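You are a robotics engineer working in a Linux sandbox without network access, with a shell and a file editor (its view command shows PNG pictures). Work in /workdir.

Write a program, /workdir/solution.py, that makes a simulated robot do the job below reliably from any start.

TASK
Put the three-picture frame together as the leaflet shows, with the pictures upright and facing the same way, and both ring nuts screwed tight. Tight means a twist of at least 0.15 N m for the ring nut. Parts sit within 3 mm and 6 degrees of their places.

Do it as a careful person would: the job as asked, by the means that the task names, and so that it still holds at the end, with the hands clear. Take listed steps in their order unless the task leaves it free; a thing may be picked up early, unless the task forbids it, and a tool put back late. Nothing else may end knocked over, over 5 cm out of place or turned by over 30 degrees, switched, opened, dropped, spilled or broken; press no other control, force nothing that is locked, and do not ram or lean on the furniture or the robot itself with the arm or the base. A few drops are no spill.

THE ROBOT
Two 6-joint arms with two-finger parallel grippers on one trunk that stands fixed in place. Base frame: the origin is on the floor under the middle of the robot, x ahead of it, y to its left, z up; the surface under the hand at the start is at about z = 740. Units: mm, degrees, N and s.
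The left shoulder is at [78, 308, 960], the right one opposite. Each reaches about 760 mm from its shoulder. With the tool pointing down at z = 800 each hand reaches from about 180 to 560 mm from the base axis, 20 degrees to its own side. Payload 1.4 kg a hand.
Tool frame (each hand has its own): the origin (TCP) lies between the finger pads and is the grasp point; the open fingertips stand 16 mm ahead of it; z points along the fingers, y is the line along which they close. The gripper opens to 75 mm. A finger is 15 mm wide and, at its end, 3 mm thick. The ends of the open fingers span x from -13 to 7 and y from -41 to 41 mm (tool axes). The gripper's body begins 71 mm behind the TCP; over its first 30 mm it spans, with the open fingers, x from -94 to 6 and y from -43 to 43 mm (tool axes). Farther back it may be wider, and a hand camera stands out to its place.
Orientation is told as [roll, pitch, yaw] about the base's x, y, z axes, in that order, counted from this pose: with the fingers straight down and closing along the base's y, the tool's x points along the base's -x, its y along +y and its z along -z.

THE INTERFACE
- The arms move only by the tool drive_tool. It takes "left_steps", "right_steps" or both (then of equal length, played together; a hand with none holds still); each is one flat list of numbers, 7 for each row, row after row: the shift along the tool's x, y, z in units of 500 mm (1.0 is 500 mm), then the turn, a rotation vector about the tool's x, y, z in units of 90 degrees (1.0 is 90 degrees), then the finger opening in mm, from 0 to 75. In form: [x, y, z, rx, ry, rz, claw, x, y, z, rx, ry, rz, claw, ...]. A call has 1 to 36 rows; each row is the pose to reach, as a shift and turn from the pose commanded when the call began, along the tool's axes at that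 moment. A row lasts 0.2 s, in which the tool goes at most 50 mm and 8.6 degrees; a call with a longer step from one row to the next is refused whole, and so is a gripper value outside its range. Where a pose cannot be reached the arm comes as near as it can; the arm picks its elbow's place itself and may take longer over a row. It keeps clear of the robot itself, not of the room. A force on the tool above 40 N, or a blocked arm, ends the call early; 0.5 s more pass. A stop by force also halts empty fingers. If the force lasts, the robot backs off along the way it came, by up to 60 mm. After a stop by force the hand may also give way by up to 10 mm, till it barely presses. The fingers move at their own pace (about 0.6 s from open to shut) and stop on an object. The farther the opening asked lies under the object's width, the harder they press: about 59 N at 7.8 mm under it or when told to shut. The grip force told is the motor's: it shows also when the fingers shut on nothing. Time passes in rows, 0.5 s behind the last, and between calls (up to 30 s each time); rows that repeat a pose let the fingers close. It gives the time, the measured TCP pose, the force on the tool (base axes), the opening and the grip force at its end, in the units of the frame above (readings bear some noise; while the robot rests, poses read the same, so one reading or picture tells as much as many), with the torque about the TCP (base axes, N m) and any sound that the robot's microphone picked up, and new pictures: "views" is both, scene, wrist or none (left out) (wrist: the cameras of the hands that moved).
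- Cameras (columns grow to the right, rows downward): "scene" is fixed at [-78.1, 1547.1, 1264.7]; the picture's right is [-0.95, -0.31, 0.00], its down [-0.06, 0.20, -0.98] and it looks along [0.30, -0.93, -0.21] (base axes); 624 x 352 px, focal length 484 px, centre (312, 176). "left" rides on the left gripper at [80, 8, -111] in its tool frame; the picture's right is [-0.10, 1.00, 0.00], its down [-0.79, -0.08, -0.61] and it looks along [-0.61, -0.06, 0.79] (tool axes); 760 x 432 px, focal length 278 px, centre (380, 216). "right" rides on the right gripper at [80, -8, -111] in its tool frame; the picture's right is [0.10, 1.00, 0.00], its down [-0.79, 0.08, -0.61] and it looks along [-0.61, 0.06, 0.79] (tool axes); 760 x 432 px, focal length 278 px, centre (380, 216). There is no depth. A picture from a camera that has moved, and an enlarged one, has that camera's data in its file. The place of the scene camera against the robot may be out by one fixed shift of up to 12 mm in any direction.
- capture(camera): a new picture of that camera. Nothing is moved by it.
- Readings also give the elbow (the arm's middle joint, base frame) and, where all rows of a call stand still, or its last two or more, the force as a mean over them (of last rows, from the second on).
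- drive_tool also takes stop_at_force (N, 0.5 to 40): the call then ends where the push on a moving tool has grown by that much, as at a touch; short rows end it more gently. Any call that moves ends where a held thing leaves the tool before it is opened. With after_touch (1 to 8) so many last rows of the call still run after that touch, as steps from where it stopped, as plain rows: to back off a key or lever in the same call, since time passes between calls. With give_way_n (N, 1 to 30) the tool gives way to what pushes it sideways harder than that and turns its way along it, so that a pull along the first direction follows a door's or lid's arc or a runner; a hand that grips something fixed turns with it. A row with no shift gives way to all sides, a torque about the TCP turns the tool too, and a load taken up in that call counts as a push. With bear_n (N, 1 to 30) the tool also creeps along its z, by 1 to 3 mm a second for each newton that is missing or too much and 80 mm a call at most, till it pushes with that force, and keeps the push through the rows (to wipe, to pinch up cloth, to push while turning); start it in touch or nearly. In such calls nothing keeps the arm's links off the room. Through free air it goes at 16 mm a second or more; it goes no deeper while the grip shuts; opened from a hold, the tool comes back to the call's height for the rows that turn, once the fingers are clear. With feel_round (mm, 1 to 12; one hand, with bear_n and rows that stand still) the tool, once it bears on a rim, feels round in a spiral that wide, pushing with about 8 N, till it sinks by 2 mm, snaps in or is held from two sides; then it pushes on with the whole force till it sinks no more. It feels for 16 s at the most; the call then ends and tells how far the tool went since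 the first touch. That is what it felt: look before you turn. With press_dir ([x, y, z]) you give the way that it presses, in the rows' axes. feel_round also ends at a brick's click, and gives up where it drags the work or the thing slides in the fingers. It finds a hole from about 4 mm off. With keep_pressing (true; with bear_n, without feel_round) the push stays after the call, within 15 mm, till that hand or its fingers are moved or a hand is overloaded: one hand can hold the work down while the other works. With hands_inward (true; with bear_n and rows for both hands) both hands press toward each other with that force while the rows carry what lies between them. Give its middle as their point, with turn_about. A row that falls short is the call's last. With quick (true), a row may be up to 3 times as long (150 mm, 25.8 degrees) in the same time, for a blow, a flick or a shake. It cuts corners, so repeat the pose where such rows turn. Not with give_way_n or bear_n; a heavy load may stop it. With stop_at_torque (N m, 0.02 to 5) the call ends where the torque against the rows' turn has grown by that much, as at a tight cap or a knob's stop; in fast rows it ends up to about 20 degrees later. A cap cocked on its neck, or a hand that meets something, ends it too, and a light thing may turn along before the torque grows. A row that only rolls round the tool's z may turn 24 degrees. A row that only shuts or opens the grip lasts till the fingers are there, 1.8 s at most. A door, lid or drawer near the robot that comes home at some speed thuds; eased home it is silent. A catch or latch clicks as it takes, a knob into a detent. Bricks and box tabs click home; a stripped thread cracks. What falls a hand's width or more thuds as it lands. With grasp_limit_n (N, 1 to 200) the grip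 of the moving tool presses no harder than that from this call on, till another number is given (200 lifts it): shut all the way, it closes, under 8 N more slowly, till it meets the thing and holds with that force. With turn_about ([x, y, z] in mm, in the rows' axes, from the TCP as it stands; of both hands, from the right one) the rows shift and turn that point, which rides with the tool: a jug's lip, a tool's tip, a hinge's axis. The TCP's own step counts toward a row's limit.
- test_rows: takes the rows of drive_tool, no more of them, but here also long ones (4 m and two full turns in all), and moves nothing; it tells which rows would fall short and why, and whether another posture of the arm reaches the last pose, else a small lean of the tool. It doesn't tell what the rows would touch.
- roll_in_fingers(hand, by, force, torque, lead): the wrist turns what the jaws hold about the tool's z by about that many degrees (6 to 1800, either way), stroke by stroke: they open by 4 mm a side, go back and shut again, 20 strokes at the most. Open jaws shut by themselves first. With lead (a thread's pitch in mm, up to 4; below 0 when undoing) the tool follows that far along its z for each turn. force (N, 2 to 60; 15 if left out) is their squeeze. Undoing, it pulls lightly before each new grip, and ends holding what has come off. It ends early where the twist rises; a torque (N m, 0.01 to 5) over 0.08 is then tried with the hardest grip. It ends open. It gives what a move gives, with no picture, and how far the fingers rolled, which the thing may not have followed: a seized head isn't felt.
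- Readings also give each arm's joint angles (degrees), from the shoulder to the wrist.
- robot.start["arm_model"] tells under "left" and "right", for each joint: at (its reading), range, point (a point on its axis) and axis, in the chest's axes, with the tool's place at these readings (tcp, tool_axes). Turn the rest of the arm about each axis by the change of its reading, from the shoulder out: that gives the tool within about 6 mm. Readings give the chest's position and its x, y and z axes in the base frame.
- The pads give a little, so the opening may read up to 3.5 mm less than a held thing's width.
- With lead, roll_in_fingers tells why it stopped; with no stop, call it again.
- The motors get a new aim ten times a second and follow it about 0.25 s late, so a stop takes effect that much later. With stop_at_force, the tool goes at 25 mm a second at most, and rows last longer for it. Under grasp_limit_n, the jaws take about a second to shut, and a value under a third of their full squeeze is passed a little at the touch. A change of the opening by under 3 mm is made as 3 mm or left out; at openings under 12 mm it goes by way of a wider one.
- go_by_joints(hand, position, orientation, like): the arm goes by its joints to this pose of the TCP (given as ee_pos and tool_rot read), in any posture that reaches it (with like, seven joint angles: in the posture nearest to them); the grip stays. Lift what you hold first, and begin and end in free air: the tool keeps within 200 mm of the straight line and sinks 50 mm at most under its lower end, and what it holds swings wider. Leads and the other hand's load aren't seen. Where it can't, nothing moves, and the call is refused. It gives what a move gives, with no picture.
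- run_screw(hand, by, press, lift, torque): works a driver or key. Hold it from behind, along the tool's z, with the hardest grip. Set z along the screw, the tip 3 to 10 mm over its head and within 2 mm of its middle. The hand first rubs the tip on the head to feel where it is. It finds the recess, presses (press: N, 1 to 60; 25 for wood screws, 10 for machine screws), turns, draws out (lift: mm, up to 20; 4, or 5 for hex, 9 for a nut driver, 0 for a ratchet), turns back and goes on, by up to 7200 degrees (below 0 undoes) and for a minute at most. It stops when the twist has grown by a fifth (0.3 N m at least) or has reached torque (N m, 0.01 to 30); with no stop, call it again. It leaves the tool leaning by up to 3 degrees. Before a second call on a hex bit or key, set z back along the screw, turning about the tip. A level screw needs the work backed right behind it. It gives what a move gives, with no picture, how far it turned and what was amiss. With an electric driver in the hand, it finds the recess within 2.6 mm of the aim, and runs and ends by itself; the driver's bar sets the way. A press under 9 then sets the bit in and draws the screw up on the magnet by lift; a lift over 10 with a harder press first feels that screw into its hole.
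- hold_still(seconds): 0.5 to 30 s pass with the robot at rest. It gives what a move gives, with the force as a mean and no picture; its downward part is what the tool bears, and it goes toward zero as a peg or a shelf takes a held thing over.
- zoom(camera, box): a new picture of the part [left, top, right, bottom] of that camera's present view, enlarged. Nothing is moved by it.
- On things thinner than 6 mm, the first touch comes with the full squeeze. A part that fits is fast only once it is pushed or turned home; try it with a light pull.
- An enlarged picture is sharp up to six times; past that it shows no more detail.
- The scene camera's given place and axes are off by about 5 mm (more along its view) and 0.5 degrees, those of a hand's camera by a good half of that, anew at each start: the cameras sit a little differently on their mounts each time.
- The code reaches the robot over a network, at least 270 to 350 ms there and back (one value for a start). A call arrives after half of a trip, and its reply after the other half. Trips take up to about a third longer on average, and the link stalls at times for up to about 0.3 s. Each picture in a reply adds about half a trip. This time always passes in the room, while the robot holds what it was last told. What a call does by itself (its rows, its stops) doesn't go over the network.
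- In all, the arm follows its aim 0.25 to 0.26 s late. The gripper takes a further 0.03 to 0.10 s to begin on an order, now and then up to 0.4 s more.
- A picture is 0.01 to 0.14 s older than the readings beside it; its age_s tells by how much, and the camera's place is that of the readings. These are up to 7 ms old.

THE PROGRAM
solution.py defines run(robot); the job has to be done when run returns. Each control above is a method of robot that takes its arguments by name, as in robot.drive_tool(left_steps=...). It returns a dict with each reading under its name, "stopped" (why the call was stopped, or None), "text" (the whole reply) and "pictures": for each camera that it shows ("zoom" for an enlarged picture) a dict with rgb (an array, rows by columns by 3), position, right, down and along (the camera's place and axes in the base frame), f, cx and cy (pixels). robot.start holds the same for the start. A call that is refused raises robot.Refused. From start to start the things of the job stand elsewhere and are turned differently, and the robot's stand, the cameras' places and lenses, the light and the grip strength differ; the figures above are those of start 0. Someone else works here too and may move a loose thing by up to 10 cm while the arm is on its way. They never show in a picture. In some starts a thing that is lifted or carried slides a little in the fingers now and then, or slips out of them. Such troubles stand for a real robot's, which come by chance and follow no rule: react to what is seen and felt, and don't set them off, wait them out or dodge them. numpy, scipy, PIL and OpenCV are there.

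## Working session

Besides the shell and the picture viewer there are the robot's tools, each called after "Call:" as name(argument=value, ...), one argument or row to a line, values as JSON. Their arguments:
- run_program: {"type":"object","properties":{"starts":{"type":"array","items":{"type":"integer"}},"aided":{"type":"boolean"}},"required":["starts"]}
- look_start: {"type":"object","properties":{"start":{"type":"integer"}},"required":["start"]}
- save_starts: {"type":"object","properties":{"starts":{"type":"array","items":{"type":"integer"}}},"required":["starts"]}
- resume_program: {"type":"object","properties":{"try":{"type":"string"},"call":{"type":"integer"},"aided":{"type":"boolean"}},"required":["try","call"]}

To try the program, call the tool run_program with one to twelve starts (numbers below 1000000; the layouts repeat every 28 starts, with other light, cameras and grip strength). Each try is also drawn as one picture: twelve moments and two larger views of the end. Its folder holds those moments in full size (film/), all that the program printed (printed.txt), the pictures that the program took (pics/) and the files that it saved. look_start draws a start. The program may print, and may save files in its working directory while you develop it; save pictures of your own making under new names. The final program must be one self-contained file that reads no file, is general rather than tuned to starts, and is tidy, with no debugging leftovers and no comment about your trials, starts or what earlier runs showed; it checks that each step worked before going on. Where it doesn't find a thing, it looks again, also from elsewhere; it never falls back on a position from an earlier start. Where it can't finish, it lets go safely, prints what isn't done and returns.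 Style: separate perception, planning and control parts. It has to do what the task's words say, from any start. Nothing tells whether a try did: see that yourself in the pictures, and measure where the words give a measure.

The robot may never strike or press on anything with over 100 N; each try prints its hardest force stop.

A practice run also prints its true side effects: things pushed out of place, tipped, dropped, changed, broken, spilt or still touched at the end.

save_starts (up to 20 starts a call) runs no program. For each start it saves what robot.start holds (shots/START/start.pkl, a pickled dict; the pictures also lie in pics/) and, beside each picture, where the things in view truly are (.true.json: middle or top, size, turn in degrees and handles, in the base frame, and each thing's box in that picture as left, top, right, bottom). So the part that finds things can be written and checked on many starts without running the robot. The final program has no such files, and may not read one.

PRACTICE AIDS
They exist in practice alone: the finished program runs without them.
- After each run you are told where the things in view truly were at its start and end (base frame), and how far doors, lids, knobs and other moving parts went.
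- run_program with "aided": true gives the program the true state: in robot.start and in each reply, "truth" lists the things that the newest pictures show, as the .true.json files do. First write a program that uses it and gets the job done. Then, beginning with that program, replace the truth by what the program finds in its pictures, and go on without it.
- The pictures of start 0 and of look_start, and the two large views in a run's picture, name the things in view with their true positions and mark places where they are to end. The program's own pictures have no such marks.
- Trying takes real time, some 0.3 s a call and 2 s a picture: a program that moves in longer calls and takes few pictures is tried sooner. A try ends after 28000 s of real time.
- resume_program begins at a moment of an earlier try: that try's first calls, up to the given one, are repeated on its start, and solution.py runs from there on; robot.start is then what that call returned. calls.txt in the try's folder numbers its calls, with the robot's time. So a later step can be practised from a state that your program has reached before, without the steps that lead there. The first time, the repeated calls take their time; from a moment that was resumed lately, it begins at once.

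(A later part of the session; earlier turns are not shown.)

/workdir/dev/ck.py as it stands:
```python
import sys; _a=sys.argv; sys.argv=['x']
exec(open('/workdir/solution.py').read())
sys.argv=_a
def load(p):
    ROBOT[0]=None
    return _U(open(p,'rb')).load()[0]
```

```bash
cd /workdir && cat src/p85_survey.py src/p40_spot.py
```

```text
# ======================================================================================================================
# Control: taking stock of the table
# ======================================================================================================================

class Surveyor(Worker):
    """Looks over the table, from one outlook after another, till all things of the job are on the map."""
    STOCK = {FOOT: 1, LEAFLET: 1, HEAD: 1, POST: 4, CARD: 3, TRAY: 2, NUT: 2}
    # For the left hand, and mirrored for the right one: the TCP's place, its forward lean and its yaw.
    OUTLOOKS = (((330, 90, 1010, 18, -10), (300, 340, 1020, 12, 0), (350, 280, 1000, 28, 0)),
                ((420, 200, 960, 15, -20), (280, 430, 980, 25, -15), (430, 300, 960, 20, 0)),
                ((270, 200, 990, 0, 0), (360, 20, 980, 10, -25), (300, 480, 1000, 10, 20), (400, 420, 980, 30, 10)))

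    def __init__(self, robot):
        super().__init__(robot)
        self.strayed, self.bar, self.fallen = set(), 0.0, []

    def every(self, kind):
        return [thing for thing in self.world.things if thing.kind is kind]

    def missing(self):
        return [kind for kind, count in self.STOCK.items() if len(self.every(kind)) < count]

    def loose(self, kind):
        """The things of a kind that are not yet part of the frame."""
        return [thing for thing in self.every(kind) if not isinstance(thing.carrier, Thing)]

    def survey(self):
        """Forgets what stands on the table, apart from the frame, and finds it anew. Poor fits and fallen parts are
        taken only after the first outlooks have shown nothing better."""
        for hand in self.hands:
            self.park(hand)
        for thing in list(self.world.things):
            if thing.carrier is None and thing.kind not in (FOOT, HOLDER):
                self.world.remove(thing)
        self.shunned, self.strayed = self.shunned[-6:], set(self.hands)
        for outlooks, self.bar, self.fallen in zip(self.OUTLOOKS, (0.75, 0.7, 0.0), ([], FALLEN, FALLEN)):
            for hand in self.hands:
                for x, y, z, lean, yaw in outlooks:
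                    if self.missing() or outlooks is self.OUTLOOKS[0]:
                        side = -SENSE[hand.side]
                        tool = shift(x, side * y, z) @ turn(2, side * yaw) @ turn(1, -lean) @ FINGERS_DOWN
                        self.go(hand, joints_for(hand.side, tool))
                        self.scan(hand)
                self.park(hand)
        self.strayed.clear()
        for thing in self.loose(POST) + self.loose(CARD) + self.loose(HEAD):
            if tilt_of(thing.pose) < 45:
                self.world.rests(thing, (0, 0, 0), self.floor_under(thing), 0.5)

    def floor_under(self, thing):
        on_trays = [apply(inv(tray.pose), thing.pose[:3, 3]) for tray in self.every(TRAY)]
        return TABLE + 5 * any(np.all(np.abs(point[:2]) < (160, 100)) for point in on_trays)

    def inspect(self, thing):
        """Finds a small thing anew from close by, along with what is around it."""
        point = apply(thing.pose, thing.kind.middle)
        hand = self.left if point[1] > 0 else self.right
        self.park(self.other(hand))
        self.world.remove(thing)
        known = self.every(thing.kind)
        for wanted in ((0.5, 0, -1), (0.4, 0.7, -1), (0.4, -0.7, -1)):
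            self.go(hand, self.planner.viewpoint(hand, point, 260, wanted, 50))
            self.scan(hand)
            if self.every(thing.kind) != known:
                return self.every(thing.kind)[-1]
        raise Trouble(f"the {thing.kind.name} is not where it was")

    def scan(self, hand):
        """Checks the large things that are known in the hand's whole picture, and looks for the missing ones.
        The foot rail comes first, since all else is placed against it."""
        shot = self.eyes[hand].shoot()
        overview = Overview(shot, hand.camera)
        if hand in self.strayed:
            if not (self.orient(hand, overview) if self.every(FOOT) else self.seek(hand, overview, CLUES[FOOT])):
                return
            self.strayed.remove(hand)
        for thing in self.every(FOOT) + self.every(HEAD) + self.loose(POST) + self.every(TRAY) + self.every(LEAFLET):
            if np.linalg.norm(thing.pose[:3, 3] - hand.camera[:3, 3]) < Overview.RANGE:
                self.eyes[hand].fit(shot, thing)
        for clue in [*CLUES.values(), *self.fallen]:
            self.seek(hand, overview, clue)

    def orient(self, hand, overview):
        """Ties a hand to the frame, though either of them may be far from where the map has it, and though the frame
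        may have tipped in its holder."""
        foot, clue, memory = self.every(FOOT)[0], CLUES[FOOT], self.world.memory()
        parts = [thing for kind in (HEAD, FOOT, POST) for thing in self.every(kind) if foot in (thing, thing.carrier)]

        def trial(ground, lean):
            self.world.recall(memory)
            if lean:
                tipped = shift(z=0.3 * abs(lean) - 20) @ turn(1, lean) @ shift(z=20)
                self.world.put(foot, tipped, spread(1.5, 0.5, 1, 0.3, 2.5, 0.3), foot.carrier)
            if ground is not None:
                if foot.carrier:
                    self.world.loosen(foot.carrier, spread(60, 60, 0, 0, 0, 15))
                self.world.glimpsed(foot, hand, ground @ clue.rests[0], 1.3 * clue.step, clue.spin)
            fits = [self.eyes[hand].fit(overview.shot, part) for part in parts]
            note('ORIENT', hand.side, ground is not None and ground[:2, 3], lean, *['%.2f/%d' % (fit.support, fit.pieces) for fit in fits], 'tilt %.1f' % tilt_of(foot.place))
            share = sum(fit.support * fit.pieces for fit in fits) / (sum(fit.pieces for fit in fits) + 4)
            return share * any(fit.found for fit in fits) - 0.05 * (ground is not None or lean != 0)

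        guesses = [(None, lean) for lean in ((0, -5, 5, -10, 10) if parts[0].kind is HEAD else (0,))]
        grounds, scores = [], [trial(*guess) for guess in guesses]
        while len(grounds) < 3 and max(scores) < 0.72:
            self.world.recall(memory)
            ground = overview.guess(clue, hand.camera, self.world.blockers(hand)[:2], grounds)
            if ground is None:
                break
            grounds.append(ground)
            guesses.append((ground, 0))
            scores.append(trial(ground, 0))
        self.world.recall(memory)
        return max(scores) > 0.6 and trial(*guesses[np.argmax(scores)]) > 0.6

    def seek(self, hand, overview, clue):
        """Looks closely at the likely places for things of a kind; tells whether all of them are known then."""
        tried = []
        while clue.kind in self.missing() and len(tried) < 8:
            ground = self.guess(hand, overview, clue, tried)
            if ground is None:
                break
            tried.append(ground)
            self.discover(hand, clue, ground)
        return clue.kind not in self.missing()

    def guess(self, hand, overview, clue, tried):
        """The likeliest place for a thing that is neither tried nor taken by a known thing."""
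        back, base = inv(hand.camera), next(iter(self.every(clue.base)), None)
        if base:
            known = self.every(clue.kind)
        else:
            known = [thing for thing in self.world.things
                     if thing.kind not in (TRAY, PEG) and (clue.kind is NUT or thing.carrier not in self.every(TRAY))]
        blockers = self.world.blockers(hand)[:2] + [(back @ thing.pose, thing.kind.bounds, 3.0) for thing in known]
        taken = tried + [thing.pose for thing in self.every(TRAY) if clue.kind is TRAY]
        return overview.guess(clue, hand.camera, blockers, taken, base)

    def suppose(self, hand, clue, ground, rest):
        """Puts a thing on the map as it was glimpsed, with the holder, collar or stand that it comes in."""
        doubt = spread(1000, 1000, clue.give, clue.sway, clue.sway, 300)
        thing = self.world.add(clue.kind, ground @ rest, recast(doubt, inv(rest)))
        self.world.glimpsed(thing, hand, thing.pose, 1.3 * clue.step, clue.spin)
        if clue.kind in SUPPORTS and tilt_of(rest) < 45:
            self.world.add(SUPPORTS[clue.kind], np.eye(4), 1e-4 * np.eye(6), thing)
        return thing

    def discover(self, hand, clue, ground):
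        """Looks closely at a place where a thing may be, and keeps the thing on the map if its outline is there."""
        eye, kind, fits = self.eyes[hand], clue.kind, []
        shot = eye.shoot([apply(ground @ rest, corners_of(box)) for rest in clue.rests for box in kind.bounds])
        for rest in clue.rests:
            thing = self.suppose(hand, clue, ground, rest)
            fits.append(eye.trial(shot, thing))
            self.world.remove(thing)
        best = np.argmax([fit.found * fit.support * fit.pieces / (fit.pieces + 10) for fit in fits])
        fit, rest = fits[best], clue.rests[best]
        note_discovery(hand, kind, shot, ground, fit, fits, hand.camera @ fit.seen @ inv(rest), self.world.blockers(hand))
        if fit.found and fit.support > max(clue.support, self.bar) and fit.pieces >= clue.pieces:
            turned = yaw_of(inv(ground) @ hand.camera @ fit.seen @ inv(rest))
            thing = self.suppose(hand, clue, ground @ turn(2, turned), rest)
            self.world.saw(thing, hand, fit, kind.shape.error)
            if kind is CARD:
                thing.hue = art_hue(shot, fit.seen)
            if kind is TRAY:
                for fixture, place in LEFT_FIXTURES if thing.pose[1, 3] > 0 else RIGHT_FIXTURES:
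                    self.world.add(fixture, turn(2, 180 * (thing.pose[0, 0] < 0)) @ place, 1e-4 * np.eye(6), thing)


# ======================================================================================================================
# Perception: spotting things anywhere on the table by their colours
# ======================================================================================================================

@dataclass
class Clue:
    """How a kind of thing is spotted. Points and poses are given from the ground under the thing's middle."""
    kind: Kind
    colour: str             # shows at the points `inner`
    inner: np.ndarray
    against: str            # does not show at the points `outer`
    outer: np.ndarray
    rests: list             # the poses that the thing may have
    least: float            # the score that a place needs
    support: float = 0.65   # the share of the outline that then has to be found there
    pieces: int = 15        # and the number of its pieces that have to show
    view: float = 0.85      # the share of the points that has to be in view
    step: float = 3         # places are tried on a grid of this size, at these yaws, from `nearest` mm ahead on
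    yaws: range = range(1)
    nearest: float = 220
    level: float = TABLE + 4
    give: float = 2.5       # how far the level, the tilt and the yaw may be off
    sway: float = 0.4
    spin: float = 3.0
    base: Kind = None       # the rail that the thing lies on, if it is not on the table


def rail_points(height):
    along = np.linspace(-144, 144, 19)
    around = np.r_[lattice((-34, 34), along[::3], height), lattice((-8, 0, 8), (-170, -160, 160, 170), height)]
    return "walnut", lattice((-10, 10), along, height), "walnut", around


def tray_rim(out):
    return np.r_[lattice((-165 - out, 165 + out), np.linspace(-90, 90, 6), 8),
                 lattice(np.linspace(-140, 140, 8), (-105 - out, 105 + out), 8)]


CLUES = {clue.kind: clue for clue in (
    Clue(FOOT, *rail_points(RAIL_TOP - TABLE), [shift(z=RAIL_TOP - TABLE)], 0.7,
         view=0.7, step=7, yaws=range(-24, 25, 3), level=TABLE, give=0.3, sway=0.1),
    Clue(LEAFLET,
         "pale", np.r_[lattice(-90, np.linspace(-195, 195, 9), 10), lattice(-71, np.linspace(-195, 195, 9), 50)],
         "pale", np.r_[lattice(-110, np.linspace(-195, 195, 9), 0), lattice(-90, (-250, -230, 230, 250), (10, 30))],
         [np.eye(4)], 0.6,
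         pieces=13, view=0.6, step=10, yaws=range(-24, 25, 4), nearest=600, level=TABLE, give=1.0, sway=1.0),
    Clue(HEAD, *rail_points(14), [shift(y=y) for y in range(-60, 61, 20)], 0.7,
         support=0.8, step=7, yaws=range(0, 180, 4)),
    Clue(POST, "teal", lattice((-5, 5), (-5, 5), np.linspace(20, 82, 5)), "teal", lattice(0, 0, (-12, -6, 108, 116)),
         [turn(2, yaw) for yaw in range(0, 180, 45)], 0.75, spin=15),
    Clue(CARD, "art", lattice(0, np.linspace(-16, 16, 5), np.linspace(26, 46, 4)),
         "tinged", np.r_[lattice(0, (-32, 32), (22, 50, 66)), lattice(0, (-15, 0, 15), 66)],
         [turn(2, yaw) for yaw in (-25, 0, 25)], 0.2, view=0.99, spin=10),
    Clue(TRAY, "pale", tray_rim(-12), "pale", tray_rim(15), [np.eye(4)], 0.65,
         view=0.7, step=10, yaws=range(-90, 90, 5), level=TABLE, give=0.5, sway=0.2),
    Clue(NUT, "brass", lattice((-8, -3, 3, 8), (-8, -3, 3, 8), 9), "brass", ring_of(circle(30, 10), 9),
         [turn(2, yaw) @ shift(x=-14) @ LYING for yaw in range(0, 360, 40)]
         + [turn(2, yaw) for yaw in range(0, 180, 45)], 0.25, pieces=32, view=0.75, sway=7, spin=15))}
# For parts that have fallen: a post on its side with its top away from the robot, and a nut on the head rail.
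FALLEN = [Clue(POST, "teal", lattice(np.linspace(-36, 36, 7), (-4, 4), 12),
               "teal", np.r_[lattice((-30, 0, 30), (-26, 26), 9), lattice((-60, 60), (-5, 5), 9)],
               LYING_POSTS, 0.7, yaws=range(-90, 90, 10), sway=3, spin=8),
          replace(CLUES[NUT], base=HEAD)]
ART_HUES = {"flower": 3.0, "elephant": 42.0, "fish": -123.0}


def chroma(rgb):
    """How red (against green) and how yellow (against blue) colours are, whatever their brightness."""
    return -np.diff(np.log(rgb + 8), axis=-1)


class Overview:
    """A whole picture, with its colours told against the table's own."""
    RANGE = 580

    def __init__(self, shot, camera):
        self.shot, tones = shot, np.dstack([chroma(shot.smooth), np.log(shot.smooth.mean(2) + 8)])
        pixels = shot.project(apply(inv(camera), lattice(np.arange(280, 640, 10), np.arange(-520, 521, 10), TABLE)))
        samples = shot.lookup(tones, pixels[shot.inside(pixels)])
        by_warmth = samples[np.argsort(samples[:, :2].sum(1))]
        wood = np.median(by_warmth[int(0.6 * len(samples)):int(0.85 * len(samples))], 0)
        red, yellow, light = np.moveaxis(tones - wood, -1, 0)
        around = cv2.medianBlur(np.clip(128 + 100 * yellow, 0, 255).astype(np.uint8), 41) / 100 - 1.28
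        self.colours = {
            "walnut": np.maximum((red - 0.04) / 0.1, np.minimum((-light - 0.12) / 0.15, (red + 0.14) / 0.06)),
            "pale": (-red - 0.04) / 0.06,
            "teal": (-red - 0.3) / 0.15,
            "art": np.maximum(red - 0.12, -yellow - 0.42) / 0.15,
            "tinged": np.minimum((red + 0.08) / 0.15, 0.6),
            "brass": (yellow - around - 0.04) / 0.35}

    def open_view(self, blockers):
        """Which pixels show none of the blockers."""
        columns, rows = (np.arange(1.5, size, 4) for size in self.shot.size)
        shut = hidden(2000 * self.shot.rays(lattice(rows, columns)[:, ::-1]), blockers).reshape(len(rows), -1)
        return cv2.resize(np.uint8(~shut), self.shot.rgb.shape[1::-1], interpolation=cv2.INTER_NEAREST)

    def guess(self, clue, camera, blockers, taken, base=None):
        """The likeliest place for a thing, on the table or on a rail, away from the places `taken`; or None."""
        shot = self.shot
        spots = lattice(np.arange(clue.nearest, 900, clue.step), np.arange(-650, 650, clue.step), clue.level)
        if base:
            spots = apply(base.pose, lattice(range(-15, 16, 3), range(-150, 151, 3), base.kind.bounds[0, 1, 2]))
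        spots = spots[np.linalg.norm(spots - camera[:3, 3], axis=1) < self.RANGE + np.ptp(clue.inner[:, 1]) / 2]
        apart = 12 + 0.5 * np.ptp(clue.inner[:, :2], axis=0).max()
        for place in taken:
            spots = spots[np.linalg.norm((spots - place[:3, 3])[:, :2], axis=1) > apart]
        free = self.open_view(blockers)
        colours = [np.float32(np.clip(self.colours[name], 0, 1) * free) for name in (clue.colour, clue.against)]
        best, least = None, clue.least
        for yaw in clue.yaws:
            sums = []
            for points, colour in zip((clue.inner, clue.outer), colours):
                pixels = shot.project(apply(inv(camera), spots)[:, None] + apply(turn(2, yaw), points) @ camera[:3, :3])
                inside = shot.inside(pixels)
                sums.append([(shot.lookup(image, pixels) * inside).mean(1) for image in (colour, free)])
            (inner, seen), (outer, seen_around) = sums
            contrast = inner / np.maximum(seen, 0.1) - outer / np.maximum(seen_around, 0.3)
            scores = contrast * np.sqrt(seen) * (seen + seen_around > 2 * clue.view)
            if len(scores) and scores.max() > least:
                best, least = pose(spots[scores.argmax()]) @ turn(2, yaw), scores.max()
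        SCORE[0] = least
        return best


def art_hue(shot, seen):
    """The hue, in degrees, of what is painted on a picture that stands at the pose `seen` in the camera."""
    face = lattice(-2.5, np.arange(-31, 32), np.arange(20, 67))
    tones = chroma(shot.lookup(shot.smooth, shot.project(apply(seen, face))))
    tones -= np.median(tones[np.argsort(np.linalg.norm(tones, axis=1))[:len(tones) // 3]], 0)
    painted = tones[np.argsort(-np.linalg.norm(tones, axis=1))[:len(tones) // 5]]
    return np.degrees(np.arctan2(*np.median(painted, 0)[::-1]))
```

```bash
cd /workdir && cat src/p30_parts.py src/p50_map.py
```

```text
# ======================================================================================================================
# The things of the job. Seen from the robot, x runs through the finished frame, y along it and z up.
# ======================================================================================================================

TABLE = 740.0
FLOOR_GIVE = 4.5
RAIL_TOP = 777.0
SOCKET_DEPTH = 10.0
POST_HEIGHT = 86.0
SOCKETS = (-121.6, -40.55, 40.55, 121.6)
ROD = 141.1
ROD_TOP = 96.0
HEAD_SEAT, HEAD_TOP = 70.8, 86.8
THREAD_START = 91.2
THREAD_PITCH = 0.8
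RING, RING_WIDTH, BARREL_WIDTH = np.array([0, 0, 25.2]), 24.0, 16.0


def ring_of(points, z):
    return np.c_[points, np.full(len(points), z)]


def rectangle(x, y):
    return np.array([(x, -y), (x, y), (-x, y), (-x, -y)], float)


def circle(radius, count=24):
    angles = np.arange(count) * 2 * np.pi / count
    return radius * np.c_[np.cos(angles), np.sin(angles)]


def finger_shape(opening):
    """The tips of both fingers, in the tool frame."""
    shape = Shape()
    for s in (-1, 1):
        y = s * opening / 2
        shape.mark((6.3, y, 15.1), (-5.2, y, 15.1), -EZ, -s * EY, DARK)
        shape.mark((-5.2, y, 15.1), (-24.9, y, -8.9), EX, -s * EY, DARK)
        shape.mark((6.3, y + s * 3.12, 13.1), (6.3, y + s * 8.06, -14.9), EX, s * EY, DARK)
        shape.mark((6.3, y, 15.1), (6.3, y + s * 3, 15.1), EX, EZ, DARK)
    return shape


def foot_shape():
    """The foot rail in its holder, from the middle of its top face."""
    shape = Shape()
    shape.solid((-17, -150, -20), (17, 150, 0))
    for s in (-1, 1):
        shape.ridge((s * 17, -150, 0), (s * 17, 150, 0), EZ, s * EX, DARK)
        shape.ridge((-17, s * 149.8, 0), (17, s * 149.8, 0), EZ, s * EY, DARK, ANY)
        shape.mark((s * 17, -140, -2), (s * 17, 140, -2), s * EX, EZ, GOLD)
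        shape.mark((s * 17.6, -148, -10), (s * 17.6, 148, -10), s * EX, -EZ, DARK)
        shape.cylinder((0, s * ROD, 3), (0, s * ROD, 81), 2.17, BRASS)
        shape.cylinder((0, s * ROD, 84), (0, s * ROD, 93), 2.4, BRASS)
        shape.solid((-1.8, s * ROD - 1.8, 0), (1.8, s * ROD + 1.8, ROD_TOP))
    for y in SOCKETS:
        shape.patch(ring_of(rectangle(10.35, 9.3) + (0, y), 0), EZ, DARK)
    return shape


def post_shape():
    """A post from the middle of its lower end; the grooves face along y."""
    shape, x, y, slot, floor = Shape(), 10, 8.95, 3.35, 4.85
    half = np.array([(x, y), (slot, y), (slot, floor), (-slot, floor), (-slot, y), (-x, y)])
    shape.loft([ring_of(np.r_[half, -half], z) for z in (0, POST_HEIGHT)], TEAL, ANY)
    shape.solid((slot, -y, 0), (x, y, POST_HEIGHT))
    shape.solid((-x, -y, 0), (-slot, y, POST_HEIGHT))
    shape.solid((-x, -floor, 0), (x, floor, POST_HEIGHT))
    return shape


def card_shape():
    """A picture from the middle of its lower edge; it faces along -x."""
    shape = Shape()
    shape.loft([ring_of(rectangle(2.5, 35), z) for z in (0, 70)], ANY, ANY)
    shape.solid((-2.5, -35, 0), (2.5, 35, 70))
    return shape


def head_shape():
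    """The head rail from the middle of its underside."""
    shape = Shape()
    shape.loft([ring_of(rectangle(17, 150), z) for z in (0, 16)], DARK, ANY)
    shape.solid((-17, -150, 0), (17, 150, 16))
    for s in (-1, 1):
        shape.patch(ring_of(circle(3.4, 10) + (0, s * ROD), 16), EZ, DARK)
        shape.mark((s * 17, -140, 12.2), (s * 17, 140, 12.2), s * EX, EZ, GOLD)
    return shape


def nut_shape():
    """A ring nut from the middle of its seating face; one looks through its ring along x."""
    shape = Shape()
    barrel = ((7.2, 0), (7.95, 0.75), (7.95, 13.2), (7.2, 13.95))
    shape.loft([ring_of(circle(radius), z) for radius, z in barrel], BRASS)
    for x, y in ((5.4, 5.4), (7.1, 2.8), (2.8, 7.1)):
        shape.solid((-x, -y, 0), (x, y, 13.95))
    ring = np.c_[np.zeros(12), circle(10, 12)] + RING
    for a, b in zip(ring, np.roll(ring, -1, 0)):
        if (a + b)[2] / 2 > 16.5:
            shape.cylinder(a, b, 2.03, BRASS)
    return shape


def tray_shape():
    """A tray from the middle of its underside."""
    shape = Shape(1.5, 0.5)
    shape.loft([ring_of(rectangle(161, 101), 0), ring_of(rectangle(165, 105), 11)], PALE)
    return shape


def leaflet_shape():
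    """The leaflet, which stands like a tent, from the middle of the table under it."""
    shape = Shape(2.0, 0.7)
    corners = np.array([(-96, 210, 0), (-96, -210, 0), (37, -210, 265), (37, 210, 265)], float)
    face = unit(np.array([-265.0, 0, 133]))
    for a, b in ((0, 1), (1, 2), (3, 0)):
        shape.mark(corners[a], corners[b], face, np.cross(corners[b] - corners[a], face), PALE)
    return shape


class Kind:
    """What things of one sort share: outline, boxes that hide (screen) and boxes to keep clear of (bounds)."""

    def __init__(self, name, shape, bounds):
        self.name, self.shape, self.bounds = name, shape, np.array(bounds, float)
        self.screen = shape.boxes if shape and len(shape.boxes) else self.bounds
        low, high = self.bounds[:, 0].min(0), self.bounds[:, 1].max(0)
        self.middle, self.half, self.size = (low + high) / 2, (high - low) / 2, (high - low).max()

    @cached_property
    def balls(self):
        """Points along the edges of the bounds, and balls (x, y, z, radius) that fill them."""
        balls = []
        for low, high in self.bounds:
            radius = (high - low).min() / 2
            steps = [np.linspace(a + radius, b - radius, int(np.ceil((b - a - 2 * radius) / 9)) + 1)
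                     for a, b in zip(low, high)]
            balls.append(ring_of(list(itertools.product(*steps)), radius))
            balls += [ring_of(np.linspace(a, b, int(np.abs(a - b).sum() / 14) + 2), 0)
                      for a, b in itertools.combinations(corners_of((low, high)), 2) if np.count_nonzero(a - b) == 1]
        return np.unique(np.concatenate(balls), axis=0)


FOOT = Kind("foot rail", foot_shape(), [((-17, -150, -20), (17, 150, 0))]
            + [((-2.2, y - 2.2, 0), (2.2, y + 2.2, ROD_TOP)) for y in (-ROD, ROD)])
HOLDER = Kind("holder", None, [((-40, -167, -37), (40, 167, -11))])
POST = Kind("post", post_shape(), [((-10, -9, 0), (10, 9, POST_HEIGHT))])
CARD = Kind("picture", card_shape(), [((-2.5, -35, 0), (2.5, 35, 70))])
HEAD = Kind("head rail", head_shape(), [((-17, -150, 0), (17, 150, 16))])
NUT = Kind("ring nut", nut_shape(), [((-8, -8, 0), (8, 8, 14)), ((-2, -12, 14), (2, 12, 37))])
COLLAR = Kind("collar", None, [((-17, -16, -3), (17, 16, 13))])
STAND = Kind("picture stand", None, [((-10.5, -43, -3), (10.5, 43, 15))])
TRAY = Kind("tray", tray_shape(), [((-165, -105, 0), (165, 105, 5 - FLOOR_GIVE))]
            + [((x - 3, -105, 0), (x + 3, 105, 12 - FLOOR_GIVE)) for x in (-162, 162)]
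            + [((-165, y - 3, 0), (165, y + 3, 12 - FLOOR_GIVE)) for y in (-102, 102)])
PEG = Kind("peg", None, [((-3.3, -3.3, 0), (3.3, 3.3, 10))])
LEAFLET = Kind("leaflet", leaflet_shape(), [((-96 + 16 * k, -210, 0), (96, 210, 33 * (k + 1))) for k in range(8)])

SUPPORTS = {FOOT: HOLDER, POST: COLLAR, CARD: STAND}
LEFT_FIXTURES = [(kind, shift(x, y, 5)) for kind, x in ((COLLAR, -100), (COLLAR, -30), (PEG, 70)) for y in (-40, 50)]
RIGHT_FIXTURES = [(STAND, shift(x, -36, 5)) for x in (-100, 0, 100)]
LYING = shift(z=11.15) @ turn(1, 105)
LYING_POSTS = shift(-43, 0, 9.5) @ turn(1, 90) @ turn(2, np.array([0, 90]))


# ======================================================================================================================
# Perception: one Kalman filter over the errors of both arms and the poses of all things
# ======================================================================================================================

class Hand:
    """Where a tool truly is: its arm's readings, put right by what has been learned of that arm.

    The errors are a nudge of each joint's seat, the joints' sag under the arm's weight, their backlash, a nudge of
    the tool that holds only near the present posture, and a nudge of the camera on its mount.
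    """
    SEATS, SAG, BACKLASH, DRIFT, MOUNT = slice(0, 36), slice(36, 42), slice(42, 48), slice(48, 54), slice(54, 60)
    USUAL_TORQUES = np.array([0, 9, 5.5, 0.4, 0, 0])
    DRIFT_DOUBT = spread([0.8] * 3, [0.2] * 3)
    DOUBT = block_diag(spread(9, 3, 4, 0.6, 0.6, 0.8), spread(0.5, 0.4, 0.5, 0.3, 1.0, 0.2),
                       spread(0.5, 0.4, 1.0, 0.2, 0.8, 0.25), spread(0.5, 0.4, 2.4, 0.1, 2.0, 0.1),
                       spread(1.3, 0.4, 0.5, 1.4, 0.25, 0.1), spread(1.3, 1.8, 4.0, 0.25, 0.1, 1.7),
                       spread(0.01, 0.04, 0.4, 0.4, 0.5, 0.01), spread(0.04, 0.03, 0.03, 0.02, 0.04, 0.03),
                       DRIFT_DOUBT, spread([2.6] * 3, [0.25] * 3))

    def __init__(self, side):
        self.side, self.block = side, None
        self.errors = np.zeros(len(self.DOUBT))
        self.errors[self.BACKLASH] = 0.13, 0.03, 0.0, 0.0, 0.06, 0.03
        self.reading, self.play, self.opening = None, np.zeros(6), WIDEST

    @property
    def joints(self):
        return self.reading + self.errors[self.BACKLASH] * self.play

    def links(self, q):
        sag = self.errors[self.SAG] * (weight_torques(self.side, q) - self.USUAL_TORQUES)
        return links(self.side, q + sag, pose(JOINT_PLACES) @ nudge(self.errors[self.SEATS].reshape(6, 6)))

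    def tool_at(self, q):
        return self.links(q)[..., 6, :, :] @ nudge(self.errors[self.DRIFT])

    def joints_for(self, T, loosely=False):
        """The joint angles that truly put the tool at T; NaN where it cannot be reached, unless `loosely`."""
        q = joints_for(self.side, T, loosely=True)
        for last in (False, False, True):
            q = joints_for(self.side, tool_at(self.side, q) @ inv(self.tool_at(q)) @ T, loosely or not last)
        return q

    @property
    def pose(self):
        return self.tool_at(self.joints)

    @property
    def mount(self):
        return camera_mount(self.side) @ nudge(self.errors[self.MOUNT])

    @property
    def camera(self):
        return self.pose @ self.mount

    def jacobian(self, size):
        poses, J = self.links(self.joints), joint_jacobian(self.side, self.joints)
        seats = [adjoint(inv(poses[6]) @ joint @ inv(rotation))
                 for joint, rotation in zip(poses, joint_turns(self.side, self.joints))]
        load = weight_torques(self.side, self.joints) - self.USUAL_TORQUES
        H = np.zeros((6, size))
        H[:, self.block] = np.hstack(seats + [J * load, J * self.play, np.eye(6), np.zeros((6, 6))])
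        return H

    def camera_jacobian(self, size):
        H = adjoint(inv(self.mount)) @ self.jacobian(size)
        H[:, self.block][:, self.MOUNT] = np.eye(6)
        return H

    def correct(self, step):
        self.errors += step


class Thing:
    """A thing of some kind, at a place on its carrier: a hand, another thing, or None for the table."""

    def __init__(self, kind, place, carrier=None):
        self.kind, self.place, self.carrier, self.block = kind, place, carrier, None

    @property
    def pose(self):
        return self.place if self.carrier is None else self.carrier.pose @ self.place

    def jacobian(self, size):
        H = np.zeros((6, size)) if self.carrier is None else adjoint(inv(self.place)) @ self.carrier.jacobian(size)
        H[:, self.block] = np.eye(6)
        return H

    def correct(self, step):
        self.place = self.place @ nudge(step)


class Map:
    """The two hands, the things, and the joint covariance of all that is unknown about them."""

    def __init__(self):
        self.P, self.things = np.zeros((0, 0)), []
        self.hands = {side: Hand(side) for side in SENSE}
        for hand in self.hands.values():
            self._enter(hand, Hand.DOUBT)

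    def _enter(self, body, doubt):
        body.block = slice(len(self.P), len(self.P) + len(doubt))
        self.P = block_diag(self.P, doubt)

    def add(self, kind, place, doubt, carrier=None):
        thing = Thing(kind, place, carrier)
        self._enter(thing, doubt)
        self.things.append(thing)
        return thing

    def remove(self, thing):
        """Takes a thing off the map, with all that rides on it."""
        for rider in [rider for rider in self.things if rider.carrier is thing]:
            self.remove(rider)
        self.things.remove(thing)
        self.P = np.delete(np.delete(self.P, thing.block, 0), thing.block, 1)
        for other in self.things:
            if other.block.start > thing.block.start:
                other.block = slice(other.block.start - 6, other.block.stop - 6)

    def put(self, thing, place, doubt, carrier=None):
        """Forgets what was known of a thing's place and starts from this one."""
        thing.place, thing.carrier = place, carrier
        self.P[thing.block], self.P[:, thing.block] = 0, 0
        self.P[thing.block, thing.block] = doubt

    def hand_over(self, thing, carrier):
        """Lets a thing ride on another carrier from now on, where it is."""
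        place, H = (thing.pose, thing.jacobian(len(self.P))) if carrier is None else self.relative(thing, carrier)[:2]
        self.P[thing.block] = H @ self.P
        self.P[:, thing.block] = self.P @ H.T
        thing.place, thing.carrier = place, carrier

    def loosen(self, thing, doubt):
        self.P[thing.block, thing.block] += doubt

    def moved(self, hand, degrees):
        """The error that was local to a hand's posture fades as the arm leaves that posture."""
        keep = np.exp(-degrees / 30)
        drift = slice(hand.block.start + Hand.DRIFT.start, hand.block.start + Hand.DRIFT.stop)
        hand.errors[Hand.DRIFT] *= keep
        self.P[drift] *= keep
        self.P[:, drift] *= keep
        self.P[drift, drift] += (1 - keep ** 2) * Hand.DRIFT_DOUBT

    def jolted(self, hand):
        """A hand that bears on something lies a little elsewhere than its joints tell."""
        self.P[hand.block, hand.block][Hand.DRIFT, Hand.DRIFT] += Hand.DRIFT_DOUBT

    def distrust(self, hand):
        """Leaves room to unlearn what false fits may have taught about an arm."""
        self.P[hand.block, hand.block][Hand.SEATS, Hand.SEATS] += 0.03 * Hand.DOUBT[Hand.SEATS, Hand.SEATS]

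    def _correct(self, step):
        for body in [*self.hands.values(), *self.things]:
            body.correct(step[body.block])

    def _update(self, H, gain, pull):
        """A Kalman step in information form: `pull` is the measurement times its information `gain`.
        Returns the matrix that turned the pull into the correction."""
        lever = self.P @ H.T @ np.linalg.inv(np.eye(len(H)) + gain @ H @ self.P @ H.T)
        self.P = self.P - lever @ gain @ H @ self.P
        self.P = (self.P + self.P.T) / 2
        self._correct(lever @ pull)
        return lever

    def relative(self, body, base):
        """A body's pose on another body, the rows that tie its nudge to the state, and its covariance."""
        place = inv(base.pose) @ body.pose
        H = body.jacobian(len(self.P)) - adjoint(inv(place)) @ base.jacobian(len(self.P))
        return place, H, H @ self.P @ H.T

    def expect(self, body, hand):
        """The same for a body's pose in a hand's camera."""
        seen = inv(hand.camera) @ body.pose
        H = body.jacobian(len(self.P)) - adjoint(inv(seen)) @ hand.camera_jacobian(len(self.P))
        return seen, H, H @ self.P @ H.T + 1e-6 * np.eye(6)

    def saw(self, body, hand, fit, error):
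        """Takes in a fit that was made with the present expectation as its prior, and whose shape has this error.

        From afar the size of a thing tells little of its distance. Like pictures err alike, so a fit counts for
        little where the map knows better already. A second step makes up for the curvature of a large correction.
        """
        seen, H, doubt = self.expect(body, hand)
        ray = inv(seen)[:3, 3]
        if np.linalg.norm(ray) > 280:
            depth_error = 2.5 * (np.linalg.norm(ray) - 280) / body.kind.size
            error = error + np.pad(np.outer(unit(ray), unit(ray)), (0, 3)) * depth_error ** 2
        temper = np.linalg.inv(10 * np.eye(6) + fit.information @ error)
        news = np.linalg.matrix_power(temper @ fit.information @ doubt, 2)
        temper = (np.eye(6) - np.linalg.inv(np.eye(6) + news)) @ temper
        gain = temper @ fit.information
        pull = temper @ (fit.information + np.linalg.inv(doubt)) @ offset(seen, fit.seen)
        lever = self._update(H, gain, pull)
        self._correct(lever @ gain @ offset(inv(hand.camera) @ body.pose, seen @ nudge(H @ lever @ pull)))

    def glimpsed(self, thing, hand, place, mm, degrees):
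        """Takes in that a thing shows in the direction, and with the yaw, that it would have at this place."""
        seen, H, _ = self.expect(thing, hand)
        ray, up = unit(inv(seen)[:3, 3]), thing.pose[2, :3]
        gain = block_diag((np.eye(3) - np.outer(ray, ray)) / mm ** 2, np.outer(up, up) / degrees ** 2)
        self._update(H, gain, gain @ offset(thing.pose, place))

    def memory(self):
        errors = [hand.errors.copy() for hand in self.hands.values()]
        return self.P.copy(), errors, [thing.place for thing in self.things]

    def recall(self, memory):
        """Takes back all that was learned since the memory was made."""
        self.P = memory[0].copy()
        for hand, errors in zip(self.hands.values(), memory[1]):
            hand.errors = errors.copy()
        for thing, place in zip(self.things, memory[2]):
            thing.place = place

    def rests(self, thing, point, height, sigma, base=None):
        """Takes in that a point of a thing is at this height, over the floor or over another thing's origin."""
        place, H = (thing.pose, thing.jacobian(len(self.P))) if base is None else self.relative(thing, base)[:2]
        row = np.r_[place[2, :3], np.radians(np.cross(point, place[2, :3]))][None] @ H
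        self._update(row, np.eye(1) / sigma ** 2, np.array([height - apply(place, point)[2]]) / sigma ** 2)

    def blockers(self, hand, but=None):
        """What may hide something from a hand's camera."""
        back = inv(hand.camera)
        found = [(back @ other.pose, gripper_boxes(other.opening), 0.7 if other is hand else 4.0)
                 for other in self.hands.values() if other is not but]
        return found + [(back @ thing.pose, thing.kind.screen, 0.5) for thing in self.things if thing is not but]
```

```bash
cd /workdir && cat dev/slips.py dev/slides.py; python3 dev/slips.py 04 05 | tail -50
```

```text
import sys,re,glob,pickle,numpy as np,collections
C=collections.Counter()
for d in sorted(sum([glob.glob('runs/%s_*'%a) for a in sys.argv[1:]],[])):
    try: T=open(d+'/notes.txt').read().split('\n'); L=pickle.load(open(d+'/log.pkl','rb'))
    except Exception as e: continue
    cur=None
    for l in T:
        m=re.match(r'move (ring nut|post|picture|head rail) (\S+) (\w+) lean (\d+) (\S+) .* (True|False)',l)
        if m: mv=(m.group(1),float(m.group(5))>20 if m.group(1)=='ring nut' else '',m.group(6)); ml=l
        if l.startswith('take') and 'width' in l: cur=mv; C[cur,'n']+=1; tl=l
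        if l.startswith(('put down','SETTLED','DONE')): cur=None
        if l.startswith('STOP') and 'left the tool' in l and cur:
            C[cur,'slip']+=1; c=int(l.split()[1]); s=tl.split()[-10 if 0 else 0]
            side='left' if ' left miss' in tl else 'right'
            print(d[5:],ml[5:45],tl[tl.index('miss'):],l[5:32],[(e['call'],e['w'],round(e['g']),round(e['t'])) for e in L if c-6<=e['call']<=c+1 and e['side']==side]); cur=None
for k in sorted(C,key=str): print(k,C[k])
import sys,re,glob,pickle,numpy as np
exec(open('dev/ck.py').read())
np.set_printoptions(precision=1,suppress=True)
for d in sorted(sum([glob.glob('runs/%s*'%a) for a in sys.argv[1:]],[])):
    V=pickle.load(open(d+'/views.pkl','rb')); L=pickle.load(open(d+'/log.pkl','rb'))
    out=[]
    for side in ('left','right'):
        S=[e for e in L if e['side']==side]; calls=np.array([e['call'] for e in S]); prev=None
        for i,v in enumerate(V):
            if v['side']!=side or v['name'] not in ('post','picture','head rail','ring nut') or not v['found'] or 'ground' in v: continue
            k=np.searchsorted(calls,v['call'])-1
            if k<0: continue
            e=S[k]; M=camera_mount(side); T=M@v['seen']
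            if e['g']<25 or e['w']<2: prev=None; continue
            if np.linalg.norm(T[:3,3])>100: continue
            j=k
            while j>0 and S[j-1]['g']>25: j-=1
            kind={'post':POST,'picture':CARD,'head rail':HEAD,'ring nut':NUT}[v['name']]
            if box_distance(inv(T)[None,:3,3]+inv(T)[None,:3,2]*10,kind.bounds)[0]>12: continue
            if prev and prev[0]==S[j]['call'] and prev[3]==v['name']:
                D=T@inv(prev[1]); tip=np.array([0,0,10.]); mv=apply(D,tip)-tip; rot=Rotation.from_matrix(D[:3,:3]).as_rotvec(degrees=True)
                if np.linalg.norm(mv)>1.5 or np.linalg.norm(rot)>3: 
                    g=(v['camera']@inv(M))[2,:3]*-1
                    out.append((v['call'],'%s c%d-%d move %s rot %s gravity %s'%(v['name'],prev[2],v['call'],mv,rot,g)))
            prev=(S[j]['call'],T,v['call'],v['name'])
    print('==',d)
    for o in sorted(out)[:12]: print('  ',o[1])
```

```bash
cd /workdir && cat src/dev_truth.py src/dev_base.py src/dev_full.py; ls runs | tail -12; ls runs/057_start184 | head -40
```

```text
LOG = []
_send = Arm.send
def send_logged(self, poses, jaws=None, **options):
    r = _send(self, poses, jaws, **options); s = self.side
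    LOG.append(dict(call=CALLS[0], side=s, cmd=self.commanded.copy(), q=self.hand.reading.copy(), F=r[s + '_force'], M=r[s + '_moment'], w=r[s + '_grip_width'], g=r[s + '_gripper_force'], t=r['time']))
    return r
Arm.send = send_logged
_dump = dump
def dump():
    _dump(); pickle.dump(LOG, open('log.pkl', 'wb'))
np.set_printoptions(formatter={'float_kind': lambda x: '%.2f' % x})
def note(*a): NOTES.append(' '.join('%.2f' % x if isinstance(x, float) else str(x) for x in a))
def truth_survey(w):
    seen = {}
    for h in w.hands: w.park(h); w.calibrate(h)
    for h in w.hands:
        for x, y in ((450, 260), (520, 60)):
            w.go(h, w.planner.viewpoint(h, np.array([x, -SENSE[h.side] * y, 750.]), 400, room=150)); w.eyes[h].shoot()
            for t in TRUTH['last']: seen[t['name'], tuple(t['centre'])] = t
        w.park(h)
    W = w.world; w.posts, w.nuts, w.cards, w.trays = [], [], {}, []
    for (n, c), t in seen.items():
        if n == 'foot rail': w.foot = W.add(FOOT, shift(c[0], c[1], RAIL_TOP), spread(2, 2, .3, .1, .1, .5))
        flat = spread(2, 2, .3, .3, .3, 3)
        if n == 'grooved post': w.posts.append(W.add(POST, true_pose(t, POST), flat)); W.add(COLLAR, np.eye(4), 1e-4 * np.eye(6), w.posts[-1])
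        if n.endswith('picture'): w.cards[n.split()[1]] = o = W.add(CARD, true_pose(t, CARD), flat); W.add(STAND, np.eye(4), 1e-4 * np.eye(6), o)
        if n == 'head rail': w.head = W.add(HEAD, true_pose(t, HEAD) @ turn(2, 0), flat)
        if n == 'ring nut': w.nuts.append(W.add(NUT, true_pose(t, NUT, -1) @ turn(2, 180), spread([2] * 3, [4] * 3)))
        if n.endswith('tray'): w.trays.append(W.add(TRAY, shift(c[0], c[1], TABLE) @ turn(2, t['yaw'] + 90), np.eye(6)))
        if n == 'frame post tray':
            for y in (-40, 50): W.add(PEG, shift(70, y, 5), np.eye(6), w.trays[-1])
        if n == 'picture frame leaflet': W.add(Kind('leaflet', None, [((-70, -215, 0), (70, 215, 270))]), shift(c[0], c[1], TABLE) @ turn(2, t['yaw'] + 90), np.eye(6))
def truth_of(name, near):
    c = [t for t in TRUTH.get('last', []) if t['name'] == name]
    t = min(c, key=lambda t: np.linalg.norm(np.array(t['centre']) - near)) if c else None
    return t and (t['centre'], t['yaw'], t['tilt'])
import copy
class _P(pickle.Pickler):
    def persistent_id(self, o):
        if isinstance(o, Kind): return ('kind', o.name, o.bounds)
        if o is ROBOT[0]: return ('robot',)
        if isinstance(o, type) and globals().get(o.__name__) is o: return ('class', o.__name__)
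class _U(pickle.Unpickler):
    def persistent_load(self, p):
        if p[0] == 'robot': return ROBOT[0]
        if p[0] == 'class': return globals()[p[1]]
        return next((k for k in globals().values() if isinstance(k, Kind) and k.name == p[1]), None) or Kind(p[1], None, p[2])
ROBOT = [None]
def checkpoint(w, name):
    ROBOT[0] = w.link.robot; note('CHECKPOINT', name, 'call', CALLS[0])
    with open(name + '.pkl', 'wb') as f: _P(f).dump((w, CALLS[0]))
def restore(robot, blob):
    import io, base64, zlib
    ROBOT[0] = robot; w, CALLS[0] = _U(io.BytesIO(zlib.decompress(base64.b64decode(blob)))).load(); return w
SCORE = [0]
NAMES = {'foot rail': 'foot rail', 'leaflet': 'leaflet', 'tray': 'tray', 'head rail': 'head rail', 'post': 'grooved post', 'picture': ' picture', 'ring nut': 'ring nut'}
def note_discovery(hand, kind, shot, ground, fit, fits, seen, blockers):
    shot.jpg = cv2.imencode('.jpg', shot.rgb[..., ::-1], [1, 97, cv2.IMWRITE_JPEG_SAMPLING_FACTOR, cv2.IMWRITE_JPEG_SAMPLING_FACTOR_444])[1]
    VIEWS.append(dict(jpg=shot.jpg, f=shot.f, cx=shot.centre[0] + .5, cy=shot.centre[1] + .5, name=kind.name, side=hand.side, expected=inv(hand.camera) @ ground @ CLUES[kind].rests[0], doubt=np.eye(6), blockers=blockers,
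                      seen=fit.seen, support=fit.support, found=True, opening=hand.opening, camera=hand.camera, reading=hand.reading.copy(), call=CALLS[0], ground=ground))
    tr = [t for t in TRUTH.get('last', []) if t['name'].endswith(NAMES[kind.name])]
    t = min(tr, key=lambda t: np.hypot(*(ground[:2, 3] - t['centre'][:2]))) if tr else None
    note('D v%d' % (len(VIEWS) - 1), hand.side[0], kind.name, 'score %.2f' % SCORE[0], '' if fit.found else 'LOST', 'sup', np.sort([f.support for f in fits])[::-1][:3], fit.pieces, 'at %d,%d' % tuple(ground[:2, 3]),
         'tilt %.0f' % tilt_of(seen), 'dz %.0f' % (seen[2, 3] - ground[2, 3]), 'true %.0f' % np.hypot(*(ground[:2, 3] - t['centre'][:2])) if t else '')
ALL = {}
_call2 = Link.call
def call_truth(self, control, **k):
    r = _call2(self, control, **k)
    for t in r.get('truth') or []: ALL[t['name'], tuple(t['centre'])] = t
    return r
Link.call = call_truth
def report(w):
    for th in w.world.things:
        if th.kind.name in NAMES:
            c = apply(th.pose, th.kind.middle); tr = [t for t in ALL.values() if t['name'].endswith(NAMES[th.kind.name])]
            t = min(tr, key=lambda t: np.hypot(*(c[:2] - t['centre'][:2]))) if tr else None
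            if t: note('R', th.kind.name, c - t['centre'], 'yaw %.0f' % wrap(yaw_of(th.pose) - t['yaw'] - 90, 180), 'tilt %.0f/%d' % (tilt_of(th.pose), t['tilt']), t['name'][:14] if th.kind is CARD else '', '%.0f' % th.hue if th.kind is CARD else '')
            else: note('R', th.kind.name, c, yaw_of(th.pose))
    note('R missing', [k.name for k in w.missing()])
import pickle, traceback, time
np.set_printoptions(precision=2, suppress=True, linewidth=200)
VIEWS = []; NOTES = []
def note(*a):
    NOTES.append(' '.join(str(x) for x in a))
_fit = Eye.fit
def fit_logged(self, shot, body, shape=None, *a, **k):
    seen, _, doubt = self.world.expect(body, self.hand); bl = self.world.blockers(self.hand, body); t0 = time.process_time()
    f = _fit(self, shot, body, shape, *a, **k)
    name = 'fingers' if isinstance(body, Hand) else body.kind.name
    if not hasattr(shot, 'jpg'): shot.jpg = cv2.imencode('.jpg', shot.rgb[..., ::-1], [1, 97, cv2.IMWRITE_JPEG_SAMPLING_FACTOR, cv2.IMWRITE_JPEG_SAMPLING_FACTOR_444])[1]
    VIEWS.append(dict(jpg=shot.jpg, f=shot.f, cx=shot.centre[0] + .5, cy=shot.centre[1] + .5, name=name, side=self.hand.side, expected=seen, doubt=doubt, blockers=bl,
                      seen=f.seen, support=f.support, found=f.found, opening=self.hand.opening, camera=self.hand.camera, reading=self.hand.reading.copy(), call=CALLS[0]))
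    note('  v%d' % (len(VIEWS) - 1), self.hand.side[0], name, 'z%.1f' % (shot.f / 278), 'sup %.2f' % f.support, f.pieces, '' if f.found else 'LOST', offset(seen, f.seen), 'sd', np.sqrt(np.diag(doubt)).round(1), '%.1fs' % (time.process_time() - t0))
    return f
Eye.fit = fit_logged
CALLS = [0]; TRUTH = {}
_call = Link.call
def call_logged(self, control, **k):
    CALLS[0] += 1
    r = _call(self, control, **k)
    if r.get('truth'): TRUTH['last'] = r['truth']
    if r.get('stopped'): note('STOP', CALLS[0], r['stopped'][:110])
    for key in r:
        if not key.startswith(('left_', 'right_', 'chest', 'time', 'text', 'head pan', 'truth', 'pictures', 'stopped')) and 'allow' not in key and key != 'taken' and control != 'zoom': note('KEY', CALLS[0], key, str(r[key])[:150])
    return r
Link.call = call_logged
def dump():
    pickle.dump(VIEWS, open('views.pkl', 'wb')); open('notes.txt', 'w').write('\n'.join(NOTES) + '\n')
def truths(robot):
    T = {}
    for t in robot.start['truth']: T.setdefault(t['name'], []).append(t)
    return T
def true_pose(t, kind, sign=1):
    return pose(t['centre']) @ turn(2, t['yaw'] + 90) @ turn(1, sign * t['tilt']) @ pose(-kind.middle)

_run = run
def step_done(job, name):
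    note('DONE c%d' % CALLS[0], 't%d' % LOG[-1]['t'], name); checkpoint(job, 'c%d' % CALLS[0]); NOTES.pop(); dump_notes()
def on_trouble(job): pass
def dump_notes(): open('notes.txt', 'w').write('\n'.join(NOTES) + '\n')
def run(robot):
    try: _run(robot)
    except Exception: traceback.print_exc(); note('CRASH', traceback.format_exc()[-300:])
    finally: dump()
055_start180
056_start156
057_start168
057_start170
057_start172
057_start173
057_start176
057_start178
057_start179
057_start181
057_start182
057_start184
c145.pkl
c191.pkl
c254.pkl
c304.pkl
c346.pkl
c387.pkl
c557.pkl
c616.pkl
c68.pkl
c696.pkl
c97.pkl
calls.txt
film
film.png
log.pkl
notes.txt
pics
printed.txt
solution.py
views.pkl
```

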